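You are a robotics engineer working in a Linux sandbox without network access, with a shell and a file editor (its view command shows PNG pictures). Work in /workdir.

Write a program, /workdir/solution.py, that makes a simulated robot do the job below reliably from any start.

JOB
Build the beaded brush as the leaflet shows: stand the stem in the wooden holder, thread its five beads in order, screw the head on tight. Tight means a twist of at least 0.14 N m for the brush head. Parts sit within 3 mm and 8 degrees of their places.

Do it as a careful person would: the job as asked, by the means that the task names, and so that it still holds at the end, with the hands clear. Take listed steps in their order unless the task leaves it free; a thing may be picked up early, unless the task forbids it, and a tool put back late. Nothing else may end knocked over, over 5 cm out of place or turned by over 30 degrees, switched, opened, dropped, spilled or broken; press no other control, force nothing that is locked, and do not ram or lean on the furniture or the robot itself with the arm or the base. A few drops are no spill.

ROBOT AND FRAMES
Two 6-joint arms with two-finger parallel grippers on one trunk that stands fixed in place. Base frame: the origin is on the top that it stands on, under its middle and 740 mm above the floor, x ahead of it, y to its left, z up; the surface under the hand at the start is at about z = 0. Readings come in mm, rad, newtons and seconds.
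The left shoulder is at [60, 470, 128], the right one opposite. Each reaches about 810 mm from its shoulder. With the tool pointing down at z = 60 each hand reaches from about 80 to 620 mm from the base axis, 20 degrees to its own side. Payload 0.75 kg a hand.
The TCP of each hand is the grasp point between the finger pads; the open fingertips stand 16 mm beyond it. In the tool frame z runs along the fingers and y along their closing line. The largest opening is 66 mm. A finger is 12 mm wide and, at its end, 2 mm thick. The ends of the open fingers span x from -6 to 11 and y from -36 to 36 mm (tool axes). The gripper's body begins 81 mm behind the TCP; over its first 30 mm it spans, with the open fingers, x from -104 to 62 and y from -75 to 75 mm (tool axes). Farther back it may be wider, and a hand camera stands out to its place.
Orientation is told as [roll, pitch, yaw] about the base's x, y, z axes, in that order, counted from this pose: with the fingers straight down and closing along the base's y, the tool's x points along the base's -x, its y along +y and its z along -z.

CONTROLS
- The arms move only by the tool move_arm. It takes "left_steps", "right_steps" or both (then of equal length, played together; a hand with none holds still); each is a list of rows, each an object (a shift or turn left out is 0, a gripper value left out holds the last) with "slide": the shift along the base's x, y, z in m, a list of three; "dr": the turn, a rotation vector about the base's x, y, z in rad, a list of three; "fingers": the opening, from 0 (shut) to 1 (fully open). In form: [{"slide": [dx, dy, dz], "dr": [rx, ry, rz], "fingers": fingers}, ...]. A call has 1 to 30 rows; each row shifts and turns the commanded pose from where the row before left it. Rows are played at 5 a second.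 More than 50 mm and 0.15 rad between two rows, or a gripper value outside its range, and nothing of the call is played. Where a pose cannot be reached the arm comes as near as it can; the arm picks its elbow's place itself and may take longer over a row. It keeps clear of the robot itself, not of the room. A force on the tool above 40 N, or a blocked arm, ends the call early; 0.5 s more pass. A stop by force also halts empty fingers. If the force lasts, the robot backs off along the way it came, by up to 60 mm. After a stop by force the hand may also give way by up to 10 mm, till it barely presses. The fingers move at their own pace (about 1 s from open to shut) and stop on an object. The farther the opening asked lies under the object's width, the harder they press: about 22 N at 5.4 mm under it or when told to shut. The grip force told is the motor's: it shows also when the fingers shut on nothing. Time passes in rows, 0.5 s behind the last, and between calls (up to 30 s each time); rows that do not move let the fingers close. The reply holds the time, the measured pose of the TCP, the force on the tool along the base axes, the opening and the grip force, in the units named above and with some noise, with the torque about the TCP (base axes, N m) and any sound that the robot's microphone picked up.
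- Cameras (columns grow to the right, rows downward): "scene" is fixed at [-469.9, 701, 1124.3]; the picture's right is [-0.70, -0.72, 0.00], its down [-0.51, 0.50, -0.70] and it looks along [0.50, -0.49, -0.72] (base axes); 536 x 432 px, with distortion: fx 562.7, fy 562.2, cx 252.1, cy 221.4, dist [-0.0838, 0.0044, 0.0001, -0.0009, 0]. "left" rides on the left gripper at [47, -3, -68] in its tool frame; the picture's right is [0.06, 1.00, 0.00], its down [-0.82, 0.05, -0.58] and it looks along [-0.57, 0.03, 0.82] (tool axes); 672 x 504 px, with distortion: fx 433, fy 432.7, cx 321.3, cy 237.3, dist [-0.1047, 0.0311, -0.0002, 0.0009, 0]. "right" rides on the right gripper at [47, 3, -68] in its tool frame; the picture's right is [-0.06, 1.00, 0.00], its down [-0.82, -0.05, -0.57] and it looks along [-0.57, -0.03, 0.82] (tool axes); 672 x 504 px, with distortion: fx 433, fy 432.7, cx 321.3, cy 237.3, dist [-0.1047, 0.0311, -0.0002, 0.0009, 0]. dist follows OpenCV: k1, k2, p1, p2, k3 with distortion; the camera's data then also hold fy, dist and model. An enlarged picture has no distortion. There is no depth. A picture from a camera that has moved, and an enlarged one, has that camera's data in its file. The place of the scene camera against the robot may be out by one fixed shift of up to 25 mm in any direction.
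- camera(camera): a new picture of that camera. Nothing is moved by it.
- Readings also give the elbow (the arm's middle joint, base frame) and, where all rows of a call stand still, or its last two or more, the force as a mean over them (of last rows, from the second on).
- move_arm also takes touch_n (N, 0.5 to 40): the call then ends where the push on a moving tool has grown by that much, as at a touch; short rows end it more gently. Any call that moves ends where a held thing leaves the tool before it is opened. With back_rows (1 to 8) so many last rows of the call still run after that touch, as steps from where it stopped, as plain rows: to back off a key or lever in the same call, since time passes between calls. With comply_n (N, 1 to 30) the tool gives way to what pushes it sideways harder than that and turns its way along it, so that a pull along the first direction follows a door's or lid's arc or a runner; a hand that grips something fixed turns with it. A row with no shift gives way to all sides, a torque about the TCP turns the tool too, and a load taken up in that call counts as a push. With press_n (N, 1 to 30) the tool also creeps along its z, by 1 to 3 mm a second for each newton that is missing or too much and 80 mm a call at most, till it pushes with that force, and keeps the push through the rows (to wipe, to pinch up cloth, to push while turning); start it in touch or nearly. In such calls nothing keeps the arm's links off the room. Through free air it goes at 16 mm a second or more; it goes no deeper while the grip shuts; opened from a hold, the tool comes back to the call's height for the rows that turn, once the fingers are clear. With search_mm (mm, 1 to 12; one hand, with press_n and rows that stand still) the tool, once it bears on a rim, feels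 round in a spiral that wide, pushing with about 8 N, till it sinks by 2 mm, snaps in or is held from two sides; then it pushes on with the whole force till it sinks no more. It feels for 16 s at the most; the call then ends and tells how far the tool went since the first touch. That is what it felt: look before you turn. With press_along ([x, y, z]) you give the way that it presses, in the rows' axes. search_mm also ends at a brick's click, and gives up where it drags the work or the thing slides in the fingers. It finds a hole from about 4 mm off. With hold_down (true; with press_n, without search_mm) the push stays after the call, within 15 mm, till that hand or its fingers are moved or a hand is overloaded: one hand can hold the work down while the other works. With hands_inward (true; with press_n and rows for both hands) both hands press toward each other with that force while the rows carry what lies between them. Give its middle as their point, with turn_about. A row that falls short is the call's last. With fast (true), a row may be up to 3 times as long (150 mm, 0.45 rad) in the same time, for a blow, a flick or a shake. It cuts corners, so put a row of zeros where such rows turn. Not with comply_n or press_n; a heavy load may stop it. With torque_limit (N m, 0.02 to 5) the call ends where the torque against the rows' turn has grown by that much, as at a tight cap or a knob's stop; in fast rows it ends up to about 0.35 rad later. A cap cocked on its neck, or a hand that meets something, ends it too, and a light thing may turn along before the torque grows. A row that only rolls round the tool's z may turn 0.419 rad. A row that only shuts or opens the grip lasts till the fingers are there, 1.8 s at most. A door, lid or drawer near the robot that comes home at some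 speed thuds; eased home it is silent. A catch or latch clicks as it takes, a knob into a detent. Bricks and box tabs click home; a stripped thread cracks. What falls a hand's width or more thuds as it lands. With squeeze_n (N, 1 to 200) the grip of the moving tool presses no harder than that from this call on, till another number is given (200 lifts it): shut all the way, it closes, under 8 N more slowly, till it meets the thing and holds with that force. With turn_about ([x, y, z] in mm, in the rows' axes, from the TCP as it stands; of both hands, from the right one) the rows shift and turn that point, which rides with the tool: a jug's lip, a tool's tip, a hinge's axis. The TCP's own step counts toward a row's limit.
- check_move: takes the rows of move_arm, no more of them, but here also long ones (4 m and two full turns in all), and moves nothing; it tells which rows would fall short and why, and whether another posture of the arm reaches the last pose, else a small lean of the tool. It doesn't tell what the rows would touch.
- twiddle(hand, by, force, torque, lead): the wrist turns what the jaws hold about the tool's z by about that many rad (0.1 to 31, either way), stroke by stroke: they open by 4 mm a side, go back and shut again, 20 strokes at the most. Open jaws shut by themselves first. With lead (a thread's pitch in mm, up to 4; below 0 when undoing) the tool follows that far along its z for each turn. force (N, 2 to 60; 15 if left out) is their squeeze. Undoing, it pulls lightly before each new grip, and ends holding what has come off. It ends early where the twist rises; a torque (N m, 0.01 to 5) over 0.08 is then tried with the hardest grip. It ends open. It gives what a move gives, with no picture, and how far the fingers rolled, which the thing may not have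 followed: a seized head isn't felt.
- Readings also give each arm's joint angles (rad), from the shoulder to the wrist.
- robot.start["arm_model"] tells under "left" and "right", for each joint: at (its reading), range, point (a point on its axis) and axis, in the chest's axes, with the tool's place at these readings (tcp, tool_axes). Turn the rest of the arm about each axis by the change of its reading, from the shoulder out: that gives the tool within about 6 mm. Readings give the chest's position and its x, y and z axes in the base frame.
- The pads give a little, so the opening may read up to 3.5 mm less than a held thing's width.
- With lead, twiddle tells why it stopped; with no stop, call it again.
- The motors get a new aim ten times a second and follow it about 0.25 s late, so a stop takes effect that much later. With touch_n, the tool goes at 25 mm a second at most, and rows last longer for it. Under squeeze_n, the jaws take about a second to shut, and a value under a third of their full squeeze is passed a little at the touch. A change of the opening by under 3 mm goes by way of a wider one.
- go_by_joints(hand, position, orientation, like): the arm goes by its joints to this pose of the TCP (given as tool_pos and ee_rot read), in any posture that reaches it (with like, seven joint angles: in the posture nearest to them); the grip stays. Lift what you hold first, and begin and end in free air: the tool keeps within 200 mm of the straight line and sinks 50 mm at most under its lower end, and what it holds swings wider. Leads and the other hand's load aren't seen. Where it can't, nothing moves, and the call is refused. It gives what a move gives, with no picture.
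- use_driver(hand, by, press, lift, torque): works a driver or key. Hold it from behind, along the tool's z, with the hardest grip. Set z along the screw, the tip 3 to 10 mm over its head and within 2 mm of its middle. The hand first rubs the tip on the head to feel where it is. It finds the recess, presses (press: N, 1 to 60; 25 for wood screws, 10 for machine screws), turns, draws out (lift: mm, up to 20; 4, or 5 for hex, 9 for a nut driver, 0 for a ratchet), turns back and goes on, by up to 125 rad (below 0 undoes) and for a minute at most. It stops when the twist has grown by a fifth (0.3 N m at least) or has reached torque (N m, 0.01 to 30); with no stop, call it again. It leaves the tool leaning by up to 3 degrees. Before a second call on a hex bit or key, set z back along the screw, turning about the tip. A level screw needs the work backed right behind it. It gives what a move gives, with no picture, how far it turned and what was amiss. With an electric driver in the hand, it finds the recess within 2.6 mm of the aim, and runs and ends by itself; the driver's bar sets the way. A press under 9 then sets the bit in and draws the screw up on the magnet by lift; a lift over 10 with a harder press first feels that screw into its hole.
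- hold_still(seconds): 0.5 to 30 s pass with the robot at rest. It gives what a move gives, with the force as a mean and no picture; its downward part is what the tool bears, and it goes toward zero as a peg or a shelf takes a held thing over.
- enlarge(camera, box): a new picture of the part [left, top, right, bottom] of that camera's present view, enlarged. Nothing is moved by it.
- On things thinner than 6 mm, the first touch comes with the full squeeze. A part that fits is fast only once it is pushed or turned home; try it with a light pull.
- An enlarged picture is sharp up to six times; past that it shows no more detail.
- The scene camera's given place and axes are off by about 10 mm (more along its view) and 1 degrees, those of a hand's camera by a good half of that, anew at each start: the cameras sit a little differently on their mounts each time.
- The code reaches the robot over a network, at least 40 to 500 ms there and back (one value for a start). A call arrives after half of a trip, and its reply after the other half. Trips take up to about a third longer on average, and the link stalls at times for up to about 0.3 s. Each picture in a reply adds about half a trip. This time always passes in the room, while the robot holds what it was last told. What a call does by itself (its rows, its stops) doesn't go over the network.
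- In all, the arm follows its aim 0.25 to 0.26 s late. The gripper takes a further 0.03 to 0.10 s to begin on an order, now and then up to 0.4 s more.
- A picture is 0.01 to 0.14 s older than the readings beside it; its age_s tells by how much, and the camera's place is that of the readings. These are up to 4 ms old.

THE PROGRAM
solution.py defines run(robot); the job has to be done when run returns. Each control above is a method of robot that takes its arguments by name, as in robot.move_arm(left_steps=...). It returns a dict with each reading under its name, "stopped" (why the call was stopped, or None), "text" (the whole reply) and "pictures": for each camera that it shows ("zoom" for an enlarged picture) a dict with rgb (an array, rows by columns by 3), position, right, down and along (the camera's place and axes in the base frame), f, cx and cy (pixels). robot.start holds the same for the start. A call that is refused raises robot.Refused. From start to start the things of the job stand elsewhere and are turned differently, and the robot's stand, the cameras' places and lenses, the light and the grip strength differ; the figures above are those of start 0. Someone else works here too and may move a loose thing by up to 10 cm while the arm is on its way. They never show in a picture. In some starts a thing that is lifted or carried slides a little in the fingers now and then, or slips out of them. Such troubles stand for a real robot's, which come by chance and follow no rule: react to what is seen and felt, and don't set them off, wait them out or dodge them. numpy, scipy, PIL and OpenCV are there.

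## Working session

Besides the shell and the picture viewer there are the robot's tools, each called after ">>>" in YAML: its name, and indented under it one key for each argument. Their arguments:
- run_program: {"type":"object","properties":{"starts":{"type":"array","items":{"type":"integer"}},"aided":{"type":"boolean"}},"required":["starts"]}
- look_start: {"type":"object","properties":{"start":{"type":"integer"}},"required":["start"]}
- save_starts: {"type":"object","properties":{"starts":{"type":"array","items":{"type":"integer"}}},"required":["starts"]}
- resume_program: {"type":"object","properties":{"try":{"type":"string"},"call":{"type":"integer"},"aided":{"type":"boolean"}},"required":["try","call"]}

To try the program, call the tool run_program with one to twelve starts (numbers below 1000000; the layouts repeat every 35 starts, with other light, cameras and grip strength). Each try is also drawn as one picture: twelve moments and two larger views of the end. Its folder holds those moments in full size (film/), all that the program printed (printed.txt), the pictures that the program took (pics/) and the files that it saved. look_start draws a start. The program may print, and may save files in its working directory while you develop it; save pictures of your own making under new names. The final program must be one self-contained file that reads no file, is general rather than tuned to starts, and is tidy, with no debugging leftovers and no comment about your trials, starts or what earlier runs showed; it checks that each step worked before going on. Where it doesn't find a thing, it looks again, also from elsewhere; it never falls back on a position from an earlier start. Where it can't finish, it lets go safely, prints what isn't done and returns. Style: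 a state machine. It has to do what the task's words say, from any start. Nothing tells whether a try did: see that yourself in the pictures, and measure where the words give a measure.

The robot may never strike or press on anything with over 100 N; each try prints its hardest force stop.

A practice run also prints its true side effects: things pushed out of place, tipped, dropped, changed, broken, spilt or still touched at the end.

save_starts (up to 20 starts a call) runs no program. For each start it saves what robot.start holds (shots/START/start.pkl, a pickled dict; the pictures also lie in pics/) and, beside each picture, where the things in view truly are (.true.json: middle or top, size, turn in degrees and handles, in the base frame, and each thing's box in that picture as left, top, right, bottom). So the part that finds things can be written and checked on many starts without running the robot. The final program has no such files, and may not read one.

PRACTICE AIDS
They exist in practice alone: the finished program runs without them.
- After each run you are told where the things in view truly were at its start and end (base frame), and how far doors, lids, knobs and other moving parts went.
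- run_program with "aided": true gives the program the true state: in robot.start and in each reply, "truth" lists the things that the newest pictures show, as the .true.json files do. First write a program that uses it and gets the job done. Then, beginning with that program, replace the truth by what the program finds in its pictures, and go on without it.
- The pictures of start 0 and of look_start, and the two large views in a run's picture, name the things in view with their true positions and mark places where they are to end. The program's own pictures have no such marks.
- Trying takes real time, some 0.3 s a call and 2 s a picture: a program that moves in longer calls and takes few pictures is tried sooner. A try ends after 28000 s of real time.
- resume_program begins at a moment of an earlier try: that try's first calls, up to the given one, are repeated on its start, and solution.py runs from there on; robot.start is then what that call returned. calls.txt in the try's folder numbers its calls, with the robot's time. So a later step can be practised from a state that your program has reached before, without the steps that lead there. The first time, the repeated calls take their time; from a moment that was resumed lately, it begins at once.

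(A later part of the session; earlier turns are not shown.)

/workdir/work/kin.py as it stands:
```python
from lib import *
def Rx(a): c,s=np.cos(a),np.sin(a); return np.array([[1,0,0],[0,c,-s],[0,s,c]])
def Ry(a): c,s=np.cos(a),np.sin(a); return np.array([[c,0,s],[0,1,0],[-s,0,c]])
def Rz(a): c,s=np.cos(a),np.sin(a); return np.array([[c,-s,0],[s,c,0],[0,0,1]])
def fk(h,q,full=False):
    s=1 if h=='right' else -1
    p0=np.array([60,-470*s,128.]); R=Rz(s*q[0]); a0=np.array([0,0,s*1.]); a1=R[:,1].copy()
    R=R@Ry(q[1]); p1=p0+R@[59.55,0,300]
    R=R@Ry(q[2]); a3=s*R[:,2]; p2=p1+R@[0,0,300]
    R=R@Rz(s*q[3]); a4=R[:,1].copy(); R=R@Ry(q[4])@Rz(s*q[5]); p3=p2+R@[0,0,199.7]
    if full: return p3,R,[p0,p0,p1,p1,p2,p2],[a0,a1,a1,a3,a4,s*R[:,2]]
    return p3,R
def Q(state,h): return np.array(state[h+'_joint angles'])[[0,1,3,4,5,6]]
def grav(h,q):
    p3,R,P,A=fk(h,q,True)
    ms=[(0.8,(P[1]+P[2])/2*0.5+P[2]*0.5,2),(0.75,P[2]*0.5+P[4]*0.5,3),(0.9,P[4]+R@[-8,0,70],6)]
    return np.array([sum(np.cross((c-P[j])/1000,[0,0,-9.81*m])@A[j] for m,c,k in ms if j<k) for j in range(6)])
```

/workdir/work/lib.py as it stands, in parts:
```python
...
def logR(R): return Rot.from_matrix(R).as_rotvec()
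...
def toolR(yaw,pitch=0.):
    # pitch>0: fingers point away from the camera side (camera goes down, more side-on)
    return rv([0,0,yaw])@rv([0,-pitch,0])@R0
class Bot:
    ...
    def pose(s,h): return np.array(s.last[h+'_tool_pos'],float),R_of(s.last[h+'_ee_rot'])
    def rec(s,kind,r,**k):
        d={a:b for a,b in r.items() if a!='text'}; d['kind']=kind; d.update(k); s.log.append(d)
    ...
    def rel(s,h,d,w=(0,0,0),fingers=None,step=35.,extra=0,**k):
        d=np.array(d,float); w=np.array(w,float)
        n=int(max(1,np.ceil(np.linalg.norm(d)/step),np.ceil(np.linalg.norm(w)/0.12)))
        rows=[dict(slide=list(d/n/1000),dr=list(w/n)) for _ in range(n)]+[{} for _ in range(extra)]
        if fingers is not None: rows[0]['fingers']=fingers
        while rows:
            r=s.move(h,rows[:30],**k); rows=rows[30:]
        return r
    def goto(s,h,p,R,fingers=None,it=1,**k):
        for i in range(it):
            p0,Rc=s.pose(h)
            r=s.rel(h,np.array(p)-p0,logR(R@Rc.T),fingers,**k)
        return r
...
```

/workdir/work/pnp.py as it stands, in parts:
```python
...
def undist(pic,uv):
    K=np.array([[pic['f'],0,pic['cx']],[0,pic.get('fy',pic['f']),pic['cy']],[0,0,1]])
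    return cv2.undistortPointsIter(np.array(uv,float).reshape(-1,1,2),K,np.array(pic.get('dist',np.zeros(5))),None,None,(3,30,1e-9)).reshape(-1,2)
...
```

View /workdir/work/s0.png

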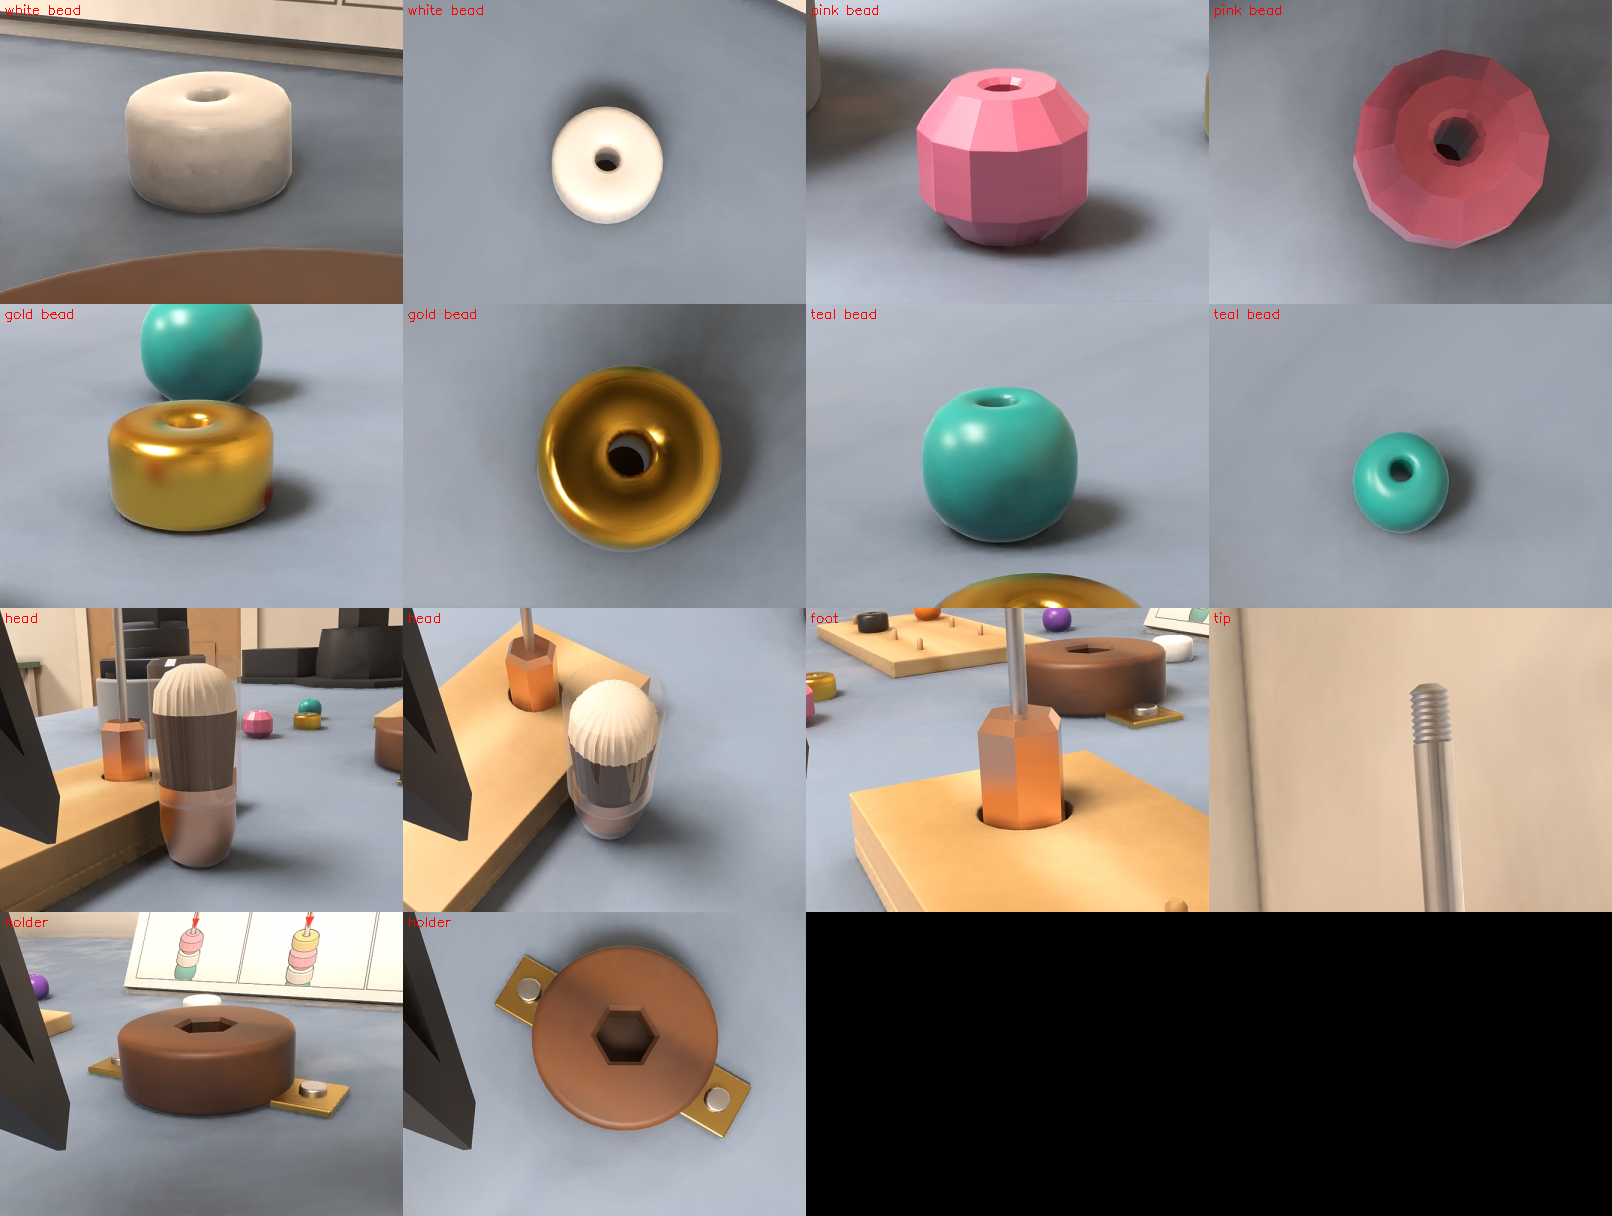

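View /workdir/work/s1.png

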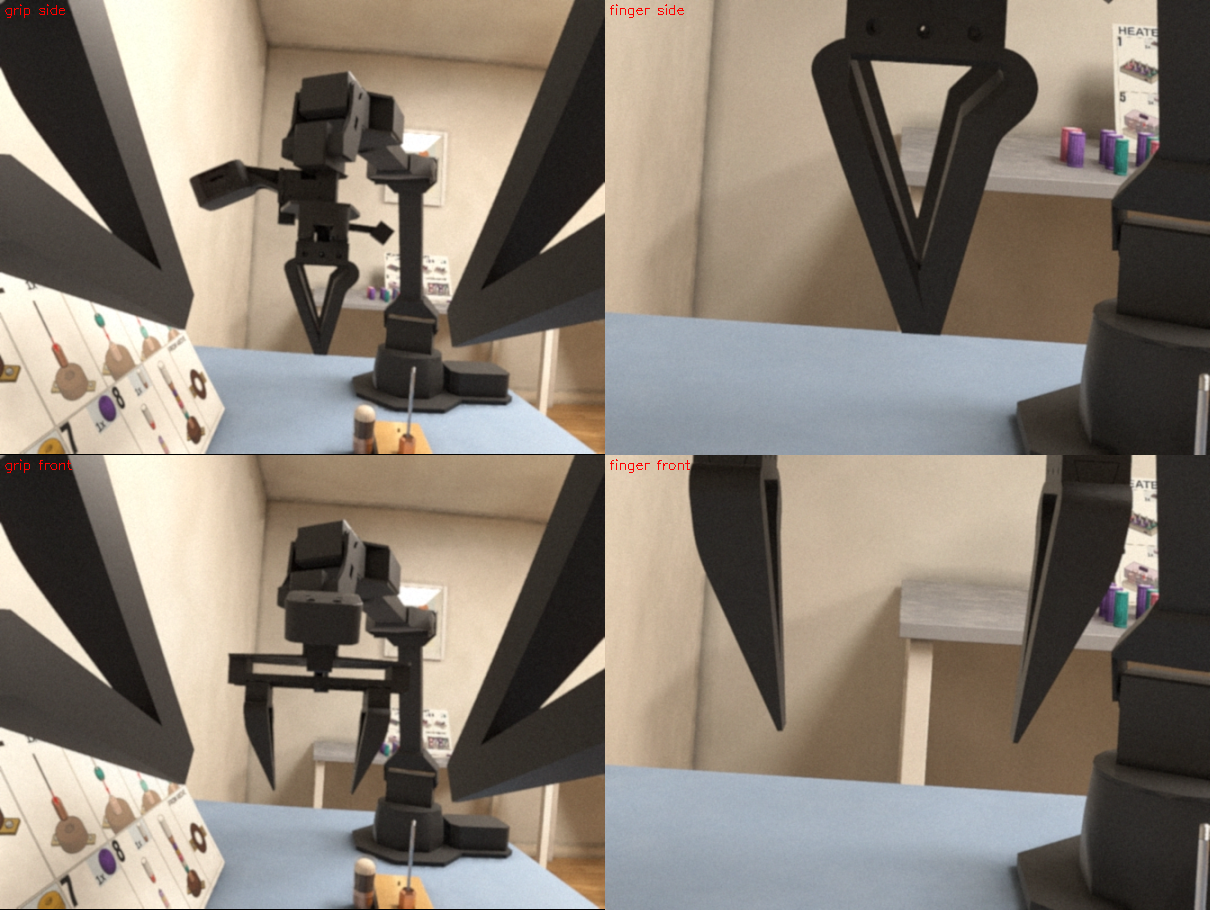

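```bash
cd /workdir; cat >> work/kin.py <<'E'
def ik(h,p,R):
    s=1 if h=='right' else -1
    w=p-199.7*R[:,2]-[60,-470*s,128.]
    a=np.arctan2(w[1],w[0]); r=np.hypot(w[0],w[1]); L1=np.hypot(59.55,300); L2=300; d=np.hypot(r,w[2])
    c=(d*d-L1*L1-L2*L2)/(2*L1*L2)
    if abs(c)>1: return None
    e=np.arccos(c); t1=np.arctan2(r,w[2])-np.arctan2(L2*np.sin(e),L1+L2*c); k=np.arctan2(59.55,300)
    q1=t1-k; q2=e+k
    M=(Rz(a)@Ry(q1+q2)).T@R
    q4=np.arccos(np.clip(M[2,2],-1,1)); q3=np.arctan2(M[1,2],M[0,2]); q5=np.arctan2(M[2,1],-M[2,0])
    return np.array([s*a,q1,q2,s*q3,q4,s*q5])
E
cat > solution.py <<'E'
import sys,os
sys.path.insert(0,'/workdir/work')
from lib import *
from kin import *
def run(robot):
    b=Bot(robot); h='right'; rng=np.random.default_rng(0)
    b.goto('left',[300,400,260],toolR(0))
    pc,Rc=b.pose(h); out=[]
    def to(p,R,**k):
        nonlocal pc,Rc
        r=b.rel(h,p-pc,logR(R@Rc.T),**k); pc,Rc=p,R
        out.append((ik(h,pc,Rc),ik(h,*b.pose(h)),Q(r,h),r['time_s'],r[h+'_force'],r[h+'_ft_torque']))
    to(np.array([230.,-60,180]),toolR(0.9,0.4))
    for i in range(6): to(pc,Rc)
    q=ik(h,pc,Rc)
    for sg in(1,-1,1):
        for i in range(14):
            q=q+sg*0.0015; to(*fk(h,q))
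    for i in range(40):
        q=q+rng.normal(size=6)*0.006; to(*fk(h,q))
    pickle.dump(out,open('out.pkl','wb'))
E
cat > work/an1.py <<'E'
import pickle,sys,numpy as np
np.set_printoptions(suppress=True,linewidth=200,precision=1)
o=pickle.load(open(sys.argv[1]+'/out.pkl','rb'))
for i,(c,m,q,t,F,M) in enumerate(o[:49]):
    if i<7 or i%2==0: print(i,'%.1f'%t,'cmd',(c-o[0][0])*1000,'read',(m-o[0][1])*1000,'lag',(c-m)*1000,np.array(F))
L=np.array([(c-m)*1000 for c,m,*_ in o[49:]]); print(L.min(0),L.max(0))
E
```

```text
(no output)
```

>>> run_program:
  starts: [21]

```text
start 21: the program ran to its end; ended at 97 s after 90 calls; force stops 0; side effects: none; picture: runs/009_start21/film.png
truly, at the start (base frame, mm): brush stem middle [104.0, -213.0, 68.0], turned -69.0 degrees; teal bead middle [65.0, -94.0, 9.0], turned 129.0 degrees; white bead middle [291.0, 2.0, 7.0], turned -21.0 degrees; pink bead middle [138.0, 40.0, 10.0], turned 148.0 degrees; gold bead middle [202.0, -189.0, 6.0], turned 5.0 degrees; purple bead middle [129.0, -74.0, 9.0], turned -129.0 degrees; brush head middle [195.0, -123.0, 35.0], turned -160.0 degrees; leaflet middle [443.0, -59.0, 133.0], turned -85.0 degrees; parts board middle [220.0, 160.0, 9.0], turned -90.0 degrees; black bead middle [195.0, 185.0, 17.0], turned -90.0 degrees; orange bead middle [245.0, 210.0, 19.0], turned -90.0 degrees; parts board middle [115.0, -241.0, 12.0], turned -69.0 degrees
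truly, at the end (base frame, mm): brush stem middle [104.0, -213.0, 68.0], turned -69.0 degrees; teal bead middle [65.0, -94.0, 9.0], turned 129.0 degrees; white bead middle [291.0, 2.0, 7.0], turned -21.0 degrees; pink bead middle [138.0, 40.0, 10.0], turned 148.0 degrees; gold bead middle [202.0, -189.0, 6.0], turned 5.0 degrees; purple bead middle [129.0, -74.0, 9.0], turned -129.0 degrees; brush head middle [195.0, -123.0, 35.0], turned -160.0 degrees; leaflet middle [443.0, -59.0, 133.0], turned -85.0 degrees; parts board middle [220.0, 160.0, 9.0], turned -90.0 degrees; parts board middle [115.0, -241.0, 12.0], turned -69.0 degrees; black bead middle [195.0, 185.0, 17.0], turned -90.0 degrees; orange bead middle [245.0, 210.0, 19.0], turned -90.0 degrees
```

```bash
cd /workdir; python3 work/an1.py runs/009_start21
```

```text
0 6.3 cmd [0. 0. 0. 0. 0. 0.] read [0. 0. 0. 0. 0. 0.] lag [  1.7  12.3 -17.6   3.2  -7.6  -7.3] [ -2.8 -11.5  -3.7]
1 7.3 cmd [0. 0. 0. 0. 0. 0.] read [ 1.2  2.4 -2.2  0.2 -2.5 -2.6] lag [  0.4   9.9 -15.4   3.   -5.1  -4.7] [-2.4 -9.9 -3.6]
2 8.4 cmd [0. 0. 0. 0. 0. 0.] read [ 1.7  2.6 -3.2 -0.4 -2.6 -2. ] lag [ -0.    9.7 -14.4   3.6  -5.   -5.3] [ -3.2 -10.5  -2.9]
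3 9.4 cmd [0. 0. 0. 0. 0. 0.] read [ 1.9  3.1 -4.5 -0.4 -1.8 -1.9] lag [ -0.2   9.2 -13.2   3.5  -5.9  -5.4] [-2.5 -8.8 -1.5]
4 10.4 cmd [0. 0. 0. 0. 0. 0.] read [ 2.6  2.5 -3.6 -1.7 -3.8 -0.5] lag [ -1.    9.8 -14.1   4.8  -3.8  -6.8] [-2.6 -8.5 -1.5]
5 11.4 cmd [0. 0. 0. 0. 0. 0.] read [ 2.6  3.2 -4.7 -1.6 -3.3 -0.7] lag [ -0.9   9.1 -12.9   4.7  -4.3  -6.6] [-1.5 -7.8 -1.5]
6 12.4 cmd [0. 0. 0. 0. 0. 0.] read [ 2.7  3.6 -6.  -1.6 -2.5 -0.6] lag [ -1.1   8.6 -11.7   4.7  -5.1  -6.7] [-2.9 -6.8 -1.9]
8 14.5 cmd [3. 3. 3. 3. 3. 3.] read [  4.8   4.1  -6.   -2.7 -10.1   0.1] lag [-0.1 11.2 -8.6  8.9  5.5 -4.4] [1.7 1.8 4.8]
10 16.5 cmd [6. 6. 6. 6. 6. 6.] read [ 5.9  8.1 -3.6  2.4 -9.8  1. ] lag [ 1.8 10.2 -8.   6.8  8.2 -2.4] [ 0.  -3.8  0.5]
12 18.6 cmd [9. 9. 9. 9. 9. 9.] read [11.  10.9 -3.   3.3 -3.8  7.5] lag [-0.3 10.4 -5.6  8.8  5.2 -5.9] [ 1.1 -0.9  3.4]
14 20.7 cmd [12. 12. 12. 12. 12. 12.] read [15.7 15.6 -3.4  9.6  2.6 10. ] lag [-2.   8.7 -2.2  5.6  1.8 -5.4] [-0.8  2.   4.4]
16 22.7 cmd [15. 15. 15. 15. 15. 15.] read [18.8 16.3  2.5  7.5  7.5 13.9] lag [-2.1 11.  -5.1 10.7 -0.1 -6.2] [-1.3 -4.8 -0.2]
18 24.7 cmd [18. 18. 18. 18. 18. 18.] read [21.8 18.8  3.5  7.6  8.3 18. ] lag [-2.1 11.5 -3.1 13.6  2.1 -7.4] [ 1.2 -0.4  4.1]
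20 26.9 cmd [21. 21. 21. 21. 21. 21.] read [24.  22.1  9.9 14.5  8.9 21.3] lag [-1.3 11.2 -6.5  9.7  4.5 -7.7] [-1.6 -3.5  0.3]
22 28.9 cmd [18. 18. 18. 18. 18. 18.] read [24.6 23.1  8.8 12.8 11.8 18.2] lag [-4.9  7.1 -8.4  8.4 -1.4 -7.5] [0.  0.6 1.8]
24 30.9 cmd [15. 15. 15. 15. 15. 15.] read [20.8 23.6  7.8 15.7 11.2  9.2] lag [ -4.1   3.7 -10.4   2.5  -3.8  -1.5] [-2.9 -4.9 -1.2]
26 33.0 cmd [12. 12. 12. 12. 12. 12.] read [17.5 22.7  6.8 15.1  5.7  8.1] lag [ -3.9   1.5 -12.4   0.   -1.3  -3.4] [-3.4 -8.8 -4.3]
28 35.0 cmd [9. 9. 9. 9. 9. 9.] read [15.2 23.6  3.8  7.3 -2.3  7.1] lag [ -4.6  -2.3 -12.4   4.9   3.7  -5.4] [-0.3  1.8  0. ]
30 37.1 cmd [6. 6. 6. 6. 6. 6.] read [10.  22.9  0.8  9.3 -3.7 -0.2] lag [ -2.4  -4.7 -12.4  -0.1   2.1  -1.1] [-3.6 -7.1 -5.7]
32 39.1 cmd [3. 3. 3. 3. 3. 3.] read [10.4 23.  -2.5  0.9 -2.8  3.4] lag [ -5.8  -7.7 -12.1   5.2  -1.8  -7.7] [-1.3 -2.2 -2.5]
34 41.1 cmd [ 0. -0.  0. -0. -0. -0.] read [ 7.4 22.9 -7.9 -2.1 -1.6 -0.3] lag [ -5.7 -10.6  -9.7   5.3  -6.1  -7. ] [-0.5 -0.8 -2.7]
36 43.2 cmd [3. 3. 3. 3. 3. 3.] read [ 6.8 21.7 -6.6  2.7 -8.8 -1.6] lag [-2.1 -6.4 -8.   3.5  4.2 -2.7] [ 0.4  2.3 -0.9]
38 45.2 cmd [6. 6. 6. 6. 6. 6.] read [ 8.6 22.2 -4.3  1.  -5.6  3.2] lag [-0.9 -3.9 -7.3  8.2  4.  -4.5] [ 0.4 -1.  -1. ]
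40 47.2 cmd [9. 9. 9. 9. 9. 9.] read [10.1 22.8 -4.4  2.6 -2.4  2.9] lag [ 0.6 -1.6 -4.2  9.6  3.7 -1.2] [1.8 2.  1.7]
42 49.3 cmd [12. 12. 12. 12. 12. 12.] read [16.  21.4 -1.2  6.5  2.1 12. ] lag [-2.3  2.9 -4.4  8.6  2.3 -7.3] [1.2 2.5 2.5]
44 51.3 cmd [15. 15. 15. 15. 15. 15.] read [14.9 22.4  2.8  8.9  1.6 10.3] lag [ 1.8  4.9 -5.4  9.3  5.8 -2.6] [1.5 4.7 4.2]
46 53.3 cmd [18. 18. 18. 18. 18. 18.] read [15.5 22.5  6.5 14.8  3.1 11. ] lag [ 4.1  7.8 -6.1  6.4  7.2 -0.3] [1.3 3.6 3.8]
48 55.4 cmd [21. 21. 21. 21. 21. 21.] read [19.3 22.6  8.4 19.1 10.3 12.6] lag [ 3.3 10.7 -5.1  5.1  3.   1.1] [ 0.3 -4.1  0.5]
[ -6.6  -2.5 -20.9  -3.8  -5.8 -14.2] [ 2.2 14.9  5.  17.2  7.4  5.8]
```

```bash
cd /workdir; cat > solution.py <<'E'
import sys,os
sys.path.insert(0,'/workdir/work')
from lib import *
from kin import *
def run(robot):
    b=Bot(robot); h='right'; rng=np.random.default_rng(0)
    b.goto('left',[300,400,260],toolR(0))
    pc,Rc=b.pose(h); out=[]
    def to(tag,p,R,**k):
        nonlocal pc,Rc
        r=b.rel(h,p-pc,logR(R@Rc.T),**k); pc,Rc=p,R
        out.append((tag,pc,Rc,*b.pose(h),Q(r,h),r['time_s'],r[h+'_force'],r[h+'_ft_torque']))
    to('go',np.array([230.,-60,180]),toolR(0.9,0.4))
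    for i in range(3): to('still',pc,Rc,extra=4)
    for i in range(10): to('eps',pc+[0,0,-0.02],Rc)
    for i in range(16): to('z1',pc+[0,0,-1],Rc)
    for i in range(8): to('z1x',pc+[0,0,-1],Rc,extra=4)
    for i in range(6): to('z4slow',pc+[0,0,-4],Rc,step=0.5)
    for i in range(10): to('x.3',pc+[0.3,0,0],Rc)
    for i in range(4): to('touch',pc+[0,0,-3],Rc,touch_n=10)
    for i in range(6): to('updown',pc+[0,0,20*(-1)**i],Rc)
    pickle.dump(out,open('out.pkl','wb'))
E
cat > work/an2.py <<'E'
import pickle,sys,numpy as np
sys.path.insert(0,'/workdir/work')
from kin import *
np.set_printoptions(suppress=True,linewidth=200,precision=1)
o=pickle.load(open(sys.argv[1]+'/out.pkl','rb'))
for i,(tag,pc,Rc,p,R,q,t,F,M) in enumerate(o):
    print(tag,'%.1f'%t,'dp',p-pc,'dr',logR(R@Rc.T)*1000,'lag',(ik('right',pc,Rc)-ik('right',p,R))*1000,np.array(F))
E
```

```text
(no output)
```

>>> run_program:
  starts: [21]

```text
start 21: the program ran to its end; ended at 88 s after 65 calls; force stops 0; side effects: none; picture: runs/010_start21/film.png
truly, at the start (base frame, mm): brush stem middle [104.0, -213.0, 68.0], turned -69.0 degrees; teal bead middle [65.0, -94.0, 9.0], turned 129.0 degrees; white bead middle [291.0, 2.0, 7.0], turned -21.0 degrees; pink bead middle [138.0, 40.0, 10.0], turned 148.0 degrees; gold bead middle [202.0, -189.0, 6.0], turned 5.0 degrees; purple bead middle [129.0, -74.0, 9.0], turned -129.0 degrees; brush head middle [195.0, -123.0, 35.0], turned -160.0 degrees; leaflet middle [443.0, -59.0, 133.0], turned -85.0 degrees; parts board middle [220.0, 160.0, 9.0], turned -90.0 degrees; black bead middle [195.0, 185.0, 17.0], turned -90.0 degrees; orange bead middle [245.0, 210.0, 19.0], turned -90.0 degrees; parts board middle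 [115.0, -241.0, 12.0], turned -69.0 degrees
truly, at the end (base frame, mm): brush stem middle [104.0, -213.0, 68.0], turned -69.0 degrees; teal bead middle [65.0, -94.0, 9.0], turned 129.0 degrees; white bead middle [291.0, 2.0, 7.0], turned -21.0 degrees; pink bead middle [138.0, 40.0, 10.0], turned 148.0 degrees; gold bead middle [202.0, -189.0, 6.0], turned 5.0 degrees; purple bead middle [129.0, -74.0, 9.0], turned -129.0 degrees; brush head middle [195.0, -123.0, 35.0], turned -160.0 degrees; leaflet middle [443.0, -59.0, 133.0], turned -85.0 degrees; parts board middle [220.0, 160.0, 9.0], turned -90.0 degrees; parts board middle [115.0, -241.0, 12.0], turned -69.0 degrees; black bead middle [195.0, 185.0, 17.0], turned -90.0 degrees; orange bead middle [245.0, 210.0, 19.0], turned -90.0 degrees
```

```bash
cd /workdir; python3 work/an2.py runs/010_start21
```

```text
go 6.3 dp [-0.8 -6.5 -1.5] dr [-11.5   3.3  -8.9] lag [  1.7  12.3 -17.6   3.2  -7.6  -7.3] [ -2.8 -11.5  -3.7]
still 8.1 dp [-1.  -5.  -1.4] dr [-8.3  0.8 -4.9] lag [ -0.1  10.4 -16.    4.1  -3.4  -5.8] [-2.2 -9.3 -3.3]
still 9.9 dp [-1.  -4.5 -1. ] dr [-8.3  0.8 -4.9] lag [ -0.5   9.2 -13.    4.1  -5.1  -6. ] [-2.1 -7.4 -1.4]
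still 11.8 dp [-1.  -4.2 -0.7] dr [-7.6  0.1 -4.9] lag [ -1.    9.  -12.    4.7  -5.   -6.6] [-2.5 -7.4 -0.3]
eps 12.8 dp [-1.  -4.  -0.6] dr [-7.6  0.1 -4.9] lag [ -1.2   8.4 -11.    4.7  -5.6  -6.7] [-1.1 -6.2 -1.5]
eps 13.8 dp [-1.  -3.8 -0.5] dr [-6.  -1.1 -4.9] lag [ -1.7   8.9 -11.7   5.9  -3.6  -7.9] [-2.6 -6.6 -0.6]
eps 14.8 dp [-1.  -3.7 -0.3] dr [-6.  -1.1 -4.9] lag [ -1.8   8.7 -11.    5.9  -4.1  -7.9] [-1.9 -6.  -0.6]
eps 15.8 dp [-0.8 -3.2 -0.4] dr [-6.  -1.1 -4.9] lag [-1.7  6.9 -9.1  5.8 -4.2 -7.8] [-1.7 -5.2  0.3]
eps 16.9 dp [-0.8 -3.1 -0.3] dr [-6.  -1.1 -2.9] lag [-1.4  6.9 -8.6  4.8 -4.3 -5. ] [-1.2 -5.1 -0.1]
eps 17.9 dp [-0.8 -3.  -0.3] dr [-6.  -1.1 -2.9] lag [-1.5  6.6 -8.2  4.9 -4.4 -5.1] [-0.7 -5.1 -1.1]
eps 18.9 dp [-0.8 -2.9 -0.3] dr [-6.  -1.1 -2.9] lag [-1.6  6.3 -7.7  4.9 -4.6 -5.2] [-0.6 -4.8 -0.2]
eps 19.9 dp [-0.8 -2.8 -0.2] dr [-6.  -1.1 -2.9] lag [-1.6  6.  -7.3  4.9 -4.7 -5.3] [-1.1 -4.2 -0.5]
eps 20.9 dp [-0.8 -2.7 -0.1] dr [-6.  -1.1 -2.9] lag [-1.7  5.8 -6.6  4.9 -5.2 -5.3] [-0.6 -4.4 -0.1]
eps 21.9 dp [-0.9 -2.8 -0.3] dr [-6.  -1.1 -2.9] lag [-1.9  6.1 -7.6  5.  -4.6 -5.6] [-1.4 -4.9 -0.1]
z1 23.0 dp [-0.9 -2.7  0.7] dr [-4.4 -2.4 -2.9] lag [-2.3  7.4 -6.4  5.9 -5.3 -6.1] [0.2 0.3 3.1]
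z1 24.0 dp [-0.9 -2.1  1.8] dr [-2.3 -2.9 -2.6] lag [-2.7  7.6 -3.4  5.6 -6.3 -5.9] [1.  3.  4.8]
z1 25.0 dp [-0.9 -2.1  2.6] dr [-2.3 -2.9 -2.6] lag [-2.7  8.1 -1.4  5.3 -8.8 -5.4] [ 0.7 -0.6  3. ]
z1 26.0 dp [-0.8 -1.5  3.6] dr [ 0.1 -4.7 -2.6] lag [-3.5  8.4  0.9  6.8 -8.7 -6.6] [0.9 0.2 5. ]
z1 27.0 dp [-0.6 -1.1  4.1] dr [ 2.8 -4.5  0.2] lag [-2.2  9.   1.4  4.  -6.6 -2. ] [1.  1.9 5.6]
z1 28.1 dp [-0.7 -1.5  3.6] dr [ 0.1 -4.7 -0.6] lag [-2.8  8.5  0.7  5.6 -8.2 -3.6] [0.9 2.9 6.8]
z1 29.1 dp [-0.6 -1.3  4.3] dr [ 0.1 -4.7 -0.6] lag [ -2.7   8.4   3.4   5.4 -10.6  -3.1] [0.8 2.3 5.5]
z1 30.1 dp [-0.7 -1.   4.4] dr [ 2.8 -4.5  0.2] lag [-2.5  9.1  2.3  4.  -7.6 -2.2] [0.5 2.3 5.5]
z1 31.1 dp [-0.7 -0.7  4.3] dr [ 6.3 -5.   1. ] lag [-2.3 10.  -0.1  3.3 -2.7 -1.8] [0.  2.4 5.4]
z1 32.1 dp [-0.9 -0.8  4. ] dr [ 7.1 -5.6  2. ] lag [-2.7 10.9 -2.5  3.7 -0.1 -1.6] [0.9 3.7 5.9]
z1 33.2 dp [-0.8 -0.5  4.6] dr [ 7.8 -6.2  2. ] lag [-2.8 10.9 -0.7  4.  -1.  -1.8] [0.  3.3 5.5]
z1 34.2 dp [-0.5 -0.6  5. ] dr [ 7.8 -6.2  2. ] lag [-2.  11.2  0.3  3.5 -2.1 -0.5] [-0.8  1.3  4.8]
z1 35.2 dp [-0.7 -0.2  5.1] dr [ 7.8 -6.2  2. ] lag [-2.9 10.3  1.7  3.8 -2.8 -1.4] [0.9 1.9 5.8]
z1 36.2 dp [-0.6  0.   5.1] dr [ 9.  -4.8  2.8] lag [-1.7 10.1  2.   1.1 -2.   1.2] [0.7 1.4 5.7]
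z1 37.2 dp [-0.8 -0.4  4.4] dr [ 9.  -4.8  0.8] lag [-2.3 10.8 -1.3  2.5  0.2 -2.4] [1.6 1.8 4.9]
z1 38.2 dp [-0.8 -0.6  5. ] dr [ 7.4 -3.5  1.8] lag [-1.6 11.   1.   0.5 -3.9  0.7] [1.  1.7 5.1]
z1x 40.1 dp [-1.  -0.4  5.5] dr [ 9.  -4.8  1.8] lag [-2.6 12.1  0.9  1.8 -3.1 -0.9] [0.5 1.3 5.4]
z1x 41.9 dp [-0.7 -0.4  4.9] dr [ 9.  -4.8  2.8] lag [-1.6 11.4 -0.3  1.2 -0.9  1.1] [-0.7  1.1  4.4]
z1x 43.7 dp [-0.8 -0.3  5.1] dr [ 7.4 -3.5  1.8] lag [-1.9 10.3  2.3  0.6 -4.4  0.5] [1.3 0.4 5.7]
z1x 45.5 dp [-0.8 -0.3  4.7] dr [ 9.5 -4.1  2.2] lag [-1.7 11.2 -0.8  0.6 -0.1  0.4] [0.2 1.1 5.7]
z1x 47.4 dp [-1.  -1.   4.2] dr [ 5.8 -2.3 -0.2] lag [-1.8 10.8 -0.9  0.8 -3.9 -1.8] [0.7 0.8 5.8]
z1x 49.2 dp [-0.9 -0.8  4.3] dr [ 7.4 -3.5 -0.2] lag [-2.1 11.2 -1.6  1.9 -1.8 -2.8] [0.6 2.2 5.1]
z1x 51.0 dp [-0.8 -0.6  4.7] dr [ 8.  -2.8  2.2] lag [-1.1 11.3 -0.3 -0.8 -2.3  1.8] [1.5 1.4 5.7]
z1x 52.8 dp [-0.8 -0.5  4.5] dr [10.1 -3.3  1.6] lag [-1.2 11.9 -2.3 -0.2  1.1  0.3] [1.1 2.  4.9]
z4slow 55.2 dp [-0.4  0.2  4.9] dr [ 9.5 -4.1  0.2] lag [-1.5  9.6  2.   1.3 -1.5 -1.6] [0.3 1.5 5.4]
z4slow 57.6 dp [-0.9 -0.9  4.5] dr [ 9.5 -4.1  0.2] lag [-1.8 13.1 -3.9  1.7  0.8 -2.5] [1.5 1.5 6. ]
z4slow 60.0 dp [-1.  -1.5  4.5] dr [ 9.5 -4.1  0.2] lag [-1.5 15.1 -6.5  1.7  1.4 -2.3] [0.6 3.3 5.3]
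z4slow 62.5 dp [-0.5 -0.9  5.1] dr [ 9.5 -4.1 -1.8] lag [-1.2 13.4 -2.2  2.2 -1.4 -3.8] [2.2 1.7 5.8]
z4slow 64.9 dp [-0.9 -1.2  4.7] dr [ 9.  -4.8 -0.2] lag [-2.1 14.4 -4.9  3.1  0.1 -3.6] [1.2 0.9 5.8]
z4slow 67.3 dp [-0.7 -0.7  4.3] dr [ 6.8 -4.3 -2.6] lag [-2.6 11.1 -1.5  4.4 -2.7 -6.8] [0.6 0.2 3.9]
x.3 68.3 dp [-1.  -0.5  4. ] dr [10.3 -4.7 -1.8] lag [-3.  12.2 -4.9  4.2  3.  -7.4] [0.  2.3 6. ]
x.3 69.3 dp [-1.2 -0.6  3.6] dr [ 9.8 -5.4 -2.2] lag [-3.9 12.1 -6.1  6.1  3.8 -9.7] [0.7 2.3 4.2]
x.3 70.4 dp [-1.5 -0.8  3.2] dr [ 7.4 -3.5 -2.2] lag [-4.  11.2 -5.5  4.5  1.4 -8.7] [-0.9  0.9  4.1]
x.3 71.4 dp [-1.9 -0.8  2.9] dr [ 7.6 -4.9 -0.6] lag [-5.3 11.7 -7.5  6.2  3.5 -9.4] [-2.4 -2.4  1.8]
x.3 72.4 dp [-2.1 -0.9  2.8] dr [ 7.4 -3.5 -2.2] lag [ -5.5  11.6  -7.5   5.4   2.7 -10.9] [-0.8 -2.9  1.6]
x.3 73.4 dp [-1.2 -1.4  2.5] dr [ 5.5 -4.3  1. ] lag [-2.7 11.3 -7.9  4.2  2.7 -4. ] [-1.2 -2.3  2.7]
x.3 74.4 dp [-1.4 -1.5  2.2] dr [ 4.7 -3.7 -2. ] lag [-3.6 10.8 -8.   5.6  1.8 -8.5] [-1.5 -3.4  1.4]
x.3 75.4 dp [-1.6 -1.5  2. ] dr [ 4.7 -3.7 -0. ] lag [-3.7 10.9 -8.9  4.8  2.9 -6.3] [-0.6 -1.7  1.6]
x.3 76.5 dp [-1.8 -1.6  2.1] dr [ 4.7 -3.7 -0. ] lag [-4.1 11.5 -9.3  4.9  2.7 -6.8] [-2.3 -3.7  0.3]
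x.3 77.5 dp [-1.4 -1.8  1.9] dr [ 2.8 -4.5  0.2] lag [-3.6 10.7 -8.7  6.1  1.4 -6.2] [-2.9 -3.9  1.6]
touch 78.5 dp [-1.3 -0.7  4.5] dr [ 7.8 -6.2  0. ] lag [-4.3 13.  -3.8  6.2 -0.6 -7. ] [-0.3  0.5  5.1]
touch 79.5 dp [-1.  -0.5  5.5] dr [ 8.4 -5.5  0.4] lag [-3.2 13.5 -1.   3.9 -3.3 -4. ] [0.3 1.7 4.6]
touch 80.5 dp [-1.3 -0.6  5.7] dr [10.  -6.7  2.4] lag [-3.8 15.5 -3.5  4.5 -0.8 -3.2] [-0.1  2.2  5.2]
touch 81.6 dp [-0.9 -0.4  5.9] dr [11.1 -5.3  0.2] lag [-2.5 15.1 -2.2  2.7 -1.1 -3.5] [0.7 2.  5.7]
updown 82.6 dp [ -1.8  -4.  -10.6] dr [-20.6   4.5  -0.8] lag [ -2.4  -8.7 -21.1   6.    8.   -7.1] [-1.4 -3.6 -5.8]
updown 83.6 dp [-1.1 -0.5  6. ] dr [ 9.  -4.8 -0.2] lag [-3.1 14.6 -0.7  2.9 -4.5 -4.1] [1.9 2.4 5.8]
updown 84.6 dp [ -1.8  -3.9 -10.4] dr [-19.8   3.9  -2.8] lag [ -3.1  -8.5 -20.9   7.6   8.1 -10.5] [-0.4 -4.4 -5.9]
updown 85.6 dp [-0.7  0.   6.5] dr [10.1 -3.4 -1.4] lag [-2.  13.6  2.4  0.5 -5.9 -2.8] [0.8 1.1 5.2]
updown 86.6 dp [ -1.7  -3.9 -10.8] dr [-21.2   3.8  -3.2] lag [ -3.2  -9.7 -20.5   8.5   7.6 -11.3] [-1.4 -3.6 -5.4]
updown 87.7 dp [-0.9  0.1  5.7] dr [ 9.6 -4.   3.2] lag [-2.  12.7  0.7 -0.3 -2.9  1.9] [1.1 2.5 5.6]
```

```bash
cd /workdir/work; cat > fing.py <<'E'
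from pnp import *
from kin import *
from scipy.ndimage import map_coordinates
np.set_printoptions(suppress=True,linewidth=200,precision=2)
def corners(g):
    gs=cv2.GaussianBlur(g,(0,0),1.0); m=(gs<75).astype(np.uint8); m=cv2.morphologyEx(m,cv2.MORPH_OPEN,np.ones((3,3)))
    n,l=cv2.connectedComponents(m); out=[]
    for side,seed in((1,(300,30)),(-1,(300,640))):
        sub=l[230:330,0:120] if side>0 else l[230:330,550:]
        k=np.bincount(sub[sub>0]).argmax(); ys,xs=np.nonzero((l==k)[:300]); P=np.c_[xs,ys].astype(float)
        keep=(P[:,0]<260) if side>0 else (P[:,0]>390); P=P[keep]
        A=P[np.argmax(side*P[:,0]*0.6-P[:,1])]; B=P[np.argmax(side*P[:,0])]
        def line(p,d,t0,t1):
            for it in range(3):
                nn=np.array([-d[1],d[0]]); ts=np.linspace(t0,t1,30); ss=np.arange(-8 if it==0 else -3,8.01 if it==0 else 3.01,.25)
                pts=p+ts[:,None,None]*d+ss[None,:,None]*nn; v=map_coordinates(gs,[pts[...,1],pts[...,0]],order=3,mode='nearest')
                dv=np.abs(np.gradient(v,axis=1)); j=dv[:,1:-1].argmax(1)+1; i=np.arange(30)
                a,b,c=dv[i,j-1],dv[i,j],dv[i,j+1]; s=ss[j]+.25*.5*(a-c)/np.minimum(a-2*b+c,-1e-6)
                q=p+ts[:,None]*d+s[:,None]*nn; vx,vy,x0,y0=cv2.fitLine(q.astype(np.float32),cv2.DIST_HUBER,0.3,.01,.01).ravel()
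                d2=np.array([vx,vy],float); d2*=np.sign(d2@d); p=np.array([x0,y0])+d2*((p-[x0,y0])@d2); d=d2
            return p,d
        u=lambda v:np.array(v,float)/np.linalg.norm(v)
        L=np.linalg.norm(B-A); l1=line(A,u([-side,0.42]),6,45); l2=line(A,u(B-A),5,L-5); l3=line(B,u([-side*0.33,1]),6,60)
        X=lambda a,b:a[0]+a[1]*np.linalg.solve(np.c_[a[1],-b[1]],b[0]-a[0])[0]
        out.append((X(l1,l2),X(l2,l3),l1[1],l3[1]))
    return out
if __name__=='__main__':
  rows={'left':[],'right':[]}
  for s in range(40):
    d=pickle.load(open(f'../shots/{s}/start.pkl','rb'))
    for h in rows:
        pic=d['pictures'][h]; g=pic['rgb'].max(2).astype(np.float32)
        try: c=corners(g)
        except Exception as e: continue
        R=np.array(d['arm_model'][h]['tool_axes']).T; Rc=R.T@np.c_[pic['right'],pic['down'],pic['along']]
        xy=undist(pic,[c[0][0],c[1][0],c[0][1],c[1][1]]); D=np.c_[xy,np.ones(4)]@Rc.T; w=d[h+'_gripper_width']
        # both corners of a pair differ by w along y
        def pair(a,b):
            t=np.linalg.lstsq(np.c_[-a,b],[0,w,0],rcond=None)[0]; return (a*t[0]+b*t[1])/2
        A=pair(D[0],D[1]);B=pair(D[2],D[3])
        rows[h].append(np.r_[s,(A+B)/2,A-B])
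        if s in(9,15,21): print(s,h,'tip mid from cam',(A+B)/2,'A-B',A-B,w)
  for h in rows:
    r=np.array(rows[h]); ok=np.abs(r[:,4:]-np.median(r[:,4:],0)).max(1)<1; print(h,ok.sum(),r[ok].mean(0)[1:],r[ok].std(0)[1:])
E
python3 fing.py
```

```text
9 left tip mid from cam [-46.03   4.66  85.12] A-B [10.6   0.03  0.02] 66.1
9 right tip mid from cam [-45.5   -6.88  99.42] A-B [10.57  0.08 -0.33] 66.1
15 left tip mid from cam [-38.82   1.46  91.39] A-B [10.96 -0.05 -0.14] 66.1
15 right tip mid from cam [-48.6  -13.98  83.46] A-B [10.72  0.11 -0.29] 66.1
21 left tip mid from cam [-41.73  -0.68  81.91] A-B [10.49  0.07 -0.25] 66.0
21 right tip mid from cam [-39.97  -2.73  92.32] A-B [11.    0.05 -0.14] 66.0
left 39 [-41.02   2.46  83.1   10.67  -0.05  -0.13] [4.73 3.68 6.62 0.23 0.09 0.08]
right 36 [-43.09  -3.46  84.89  10.68   0.08  -0.15] [4.21 4.23 5.65 0.26 0.08 0.16]
```

```bash
cd /workdir; df -h . | tail -1; free -g | head -2; mkdir -p src; cat > work/rec.py <<'E'
"""dev only: records every call; rgb stays in the run's pics folder"""
import pickle, glob, os, cv2
class Rec:
    def __init__(s,robot):
        s._r=robot; s.start=robot.start; s.Refused=robot.Refused; s.calls=[]
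    def __getattr__(s,name):
        def call(**k):
            r=getattr(s._r,name)(**k)
            d=dict(r); d['pictures']={c:{a:b for a,b in p.items() if a!='rgb'} for c,p in r.get('pictures',{}).items()}
            s.calls.append((name,k,d)); return r
        return call
    def save(s,**extra): pickle.dump(dict(start=s.start,calls=s.calls,**extra),open('rec.pkl','wb'))
def load(run,rgb=True):
    D=pickle.load(open(run+'/rec.pkl','rb'))
    files=sorted((f for f in glob.glob(run+'/pics/*.png') if not os.path.basename(f).startswith('000_')),key=lambda f:int(os.path.basename(f).split('_')[0]))
    i=0
    for name,k,r in D['calls']:
        for c,p in r['pictures'].items():
            p['file']=files[i]; i+=1
            if rgb: p['rgb']=cv2.imread(p['file'])[...,::-1].copy()
    return D
E
cat > solution.py <<'E'
import sys,os
sys.path.insert(0,'/workdir/work')
from lib import *
from rec import Rec
SURVEY=[(170,-430,270,.25,-.1),(130,-350,290,.7,.05),(120,-380,270,1.75,-.1),(260,-330,280,2.4,0),(290,-180,290,2.6,.05),(200,-170,300,1.5,-.3),(130,-130,270,.1,.25),(250,-250,280,1.1,.3)]
def run(robot):
    robot=Rec(robot); b=Bot(robot)
    park=lambda h,s:b.goto(h,[220,-470*s,290],toolR(0))
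    for h,s in(('left',-1),('right',1)):
        p=b.pose(h)[0]; b.goto(h,[min(p[0],280),p[1],290],toolR(0)); park(h,s)
    for h,s in(('right',1),('left',-1)):
        for x,y,z,yaw,pitch in SURVEY:
            p=np.array([x,y*s,z]); R=toolR(yaw*s,pitch); b.goto(h,p,R,extra=2); robot.camera(camera=h)
            e=np.linalg.norm(b.pose(h)[0]-p)
            if e>20: print('short',h,x,y,e)
        park(h,s)
    robot.save()
E
```

```text
/dev/vda        252G  1.8G   80G   3% /
               total        used        free      shared  buff/cache   available
Mem:               3           0           3           0           0           3
```

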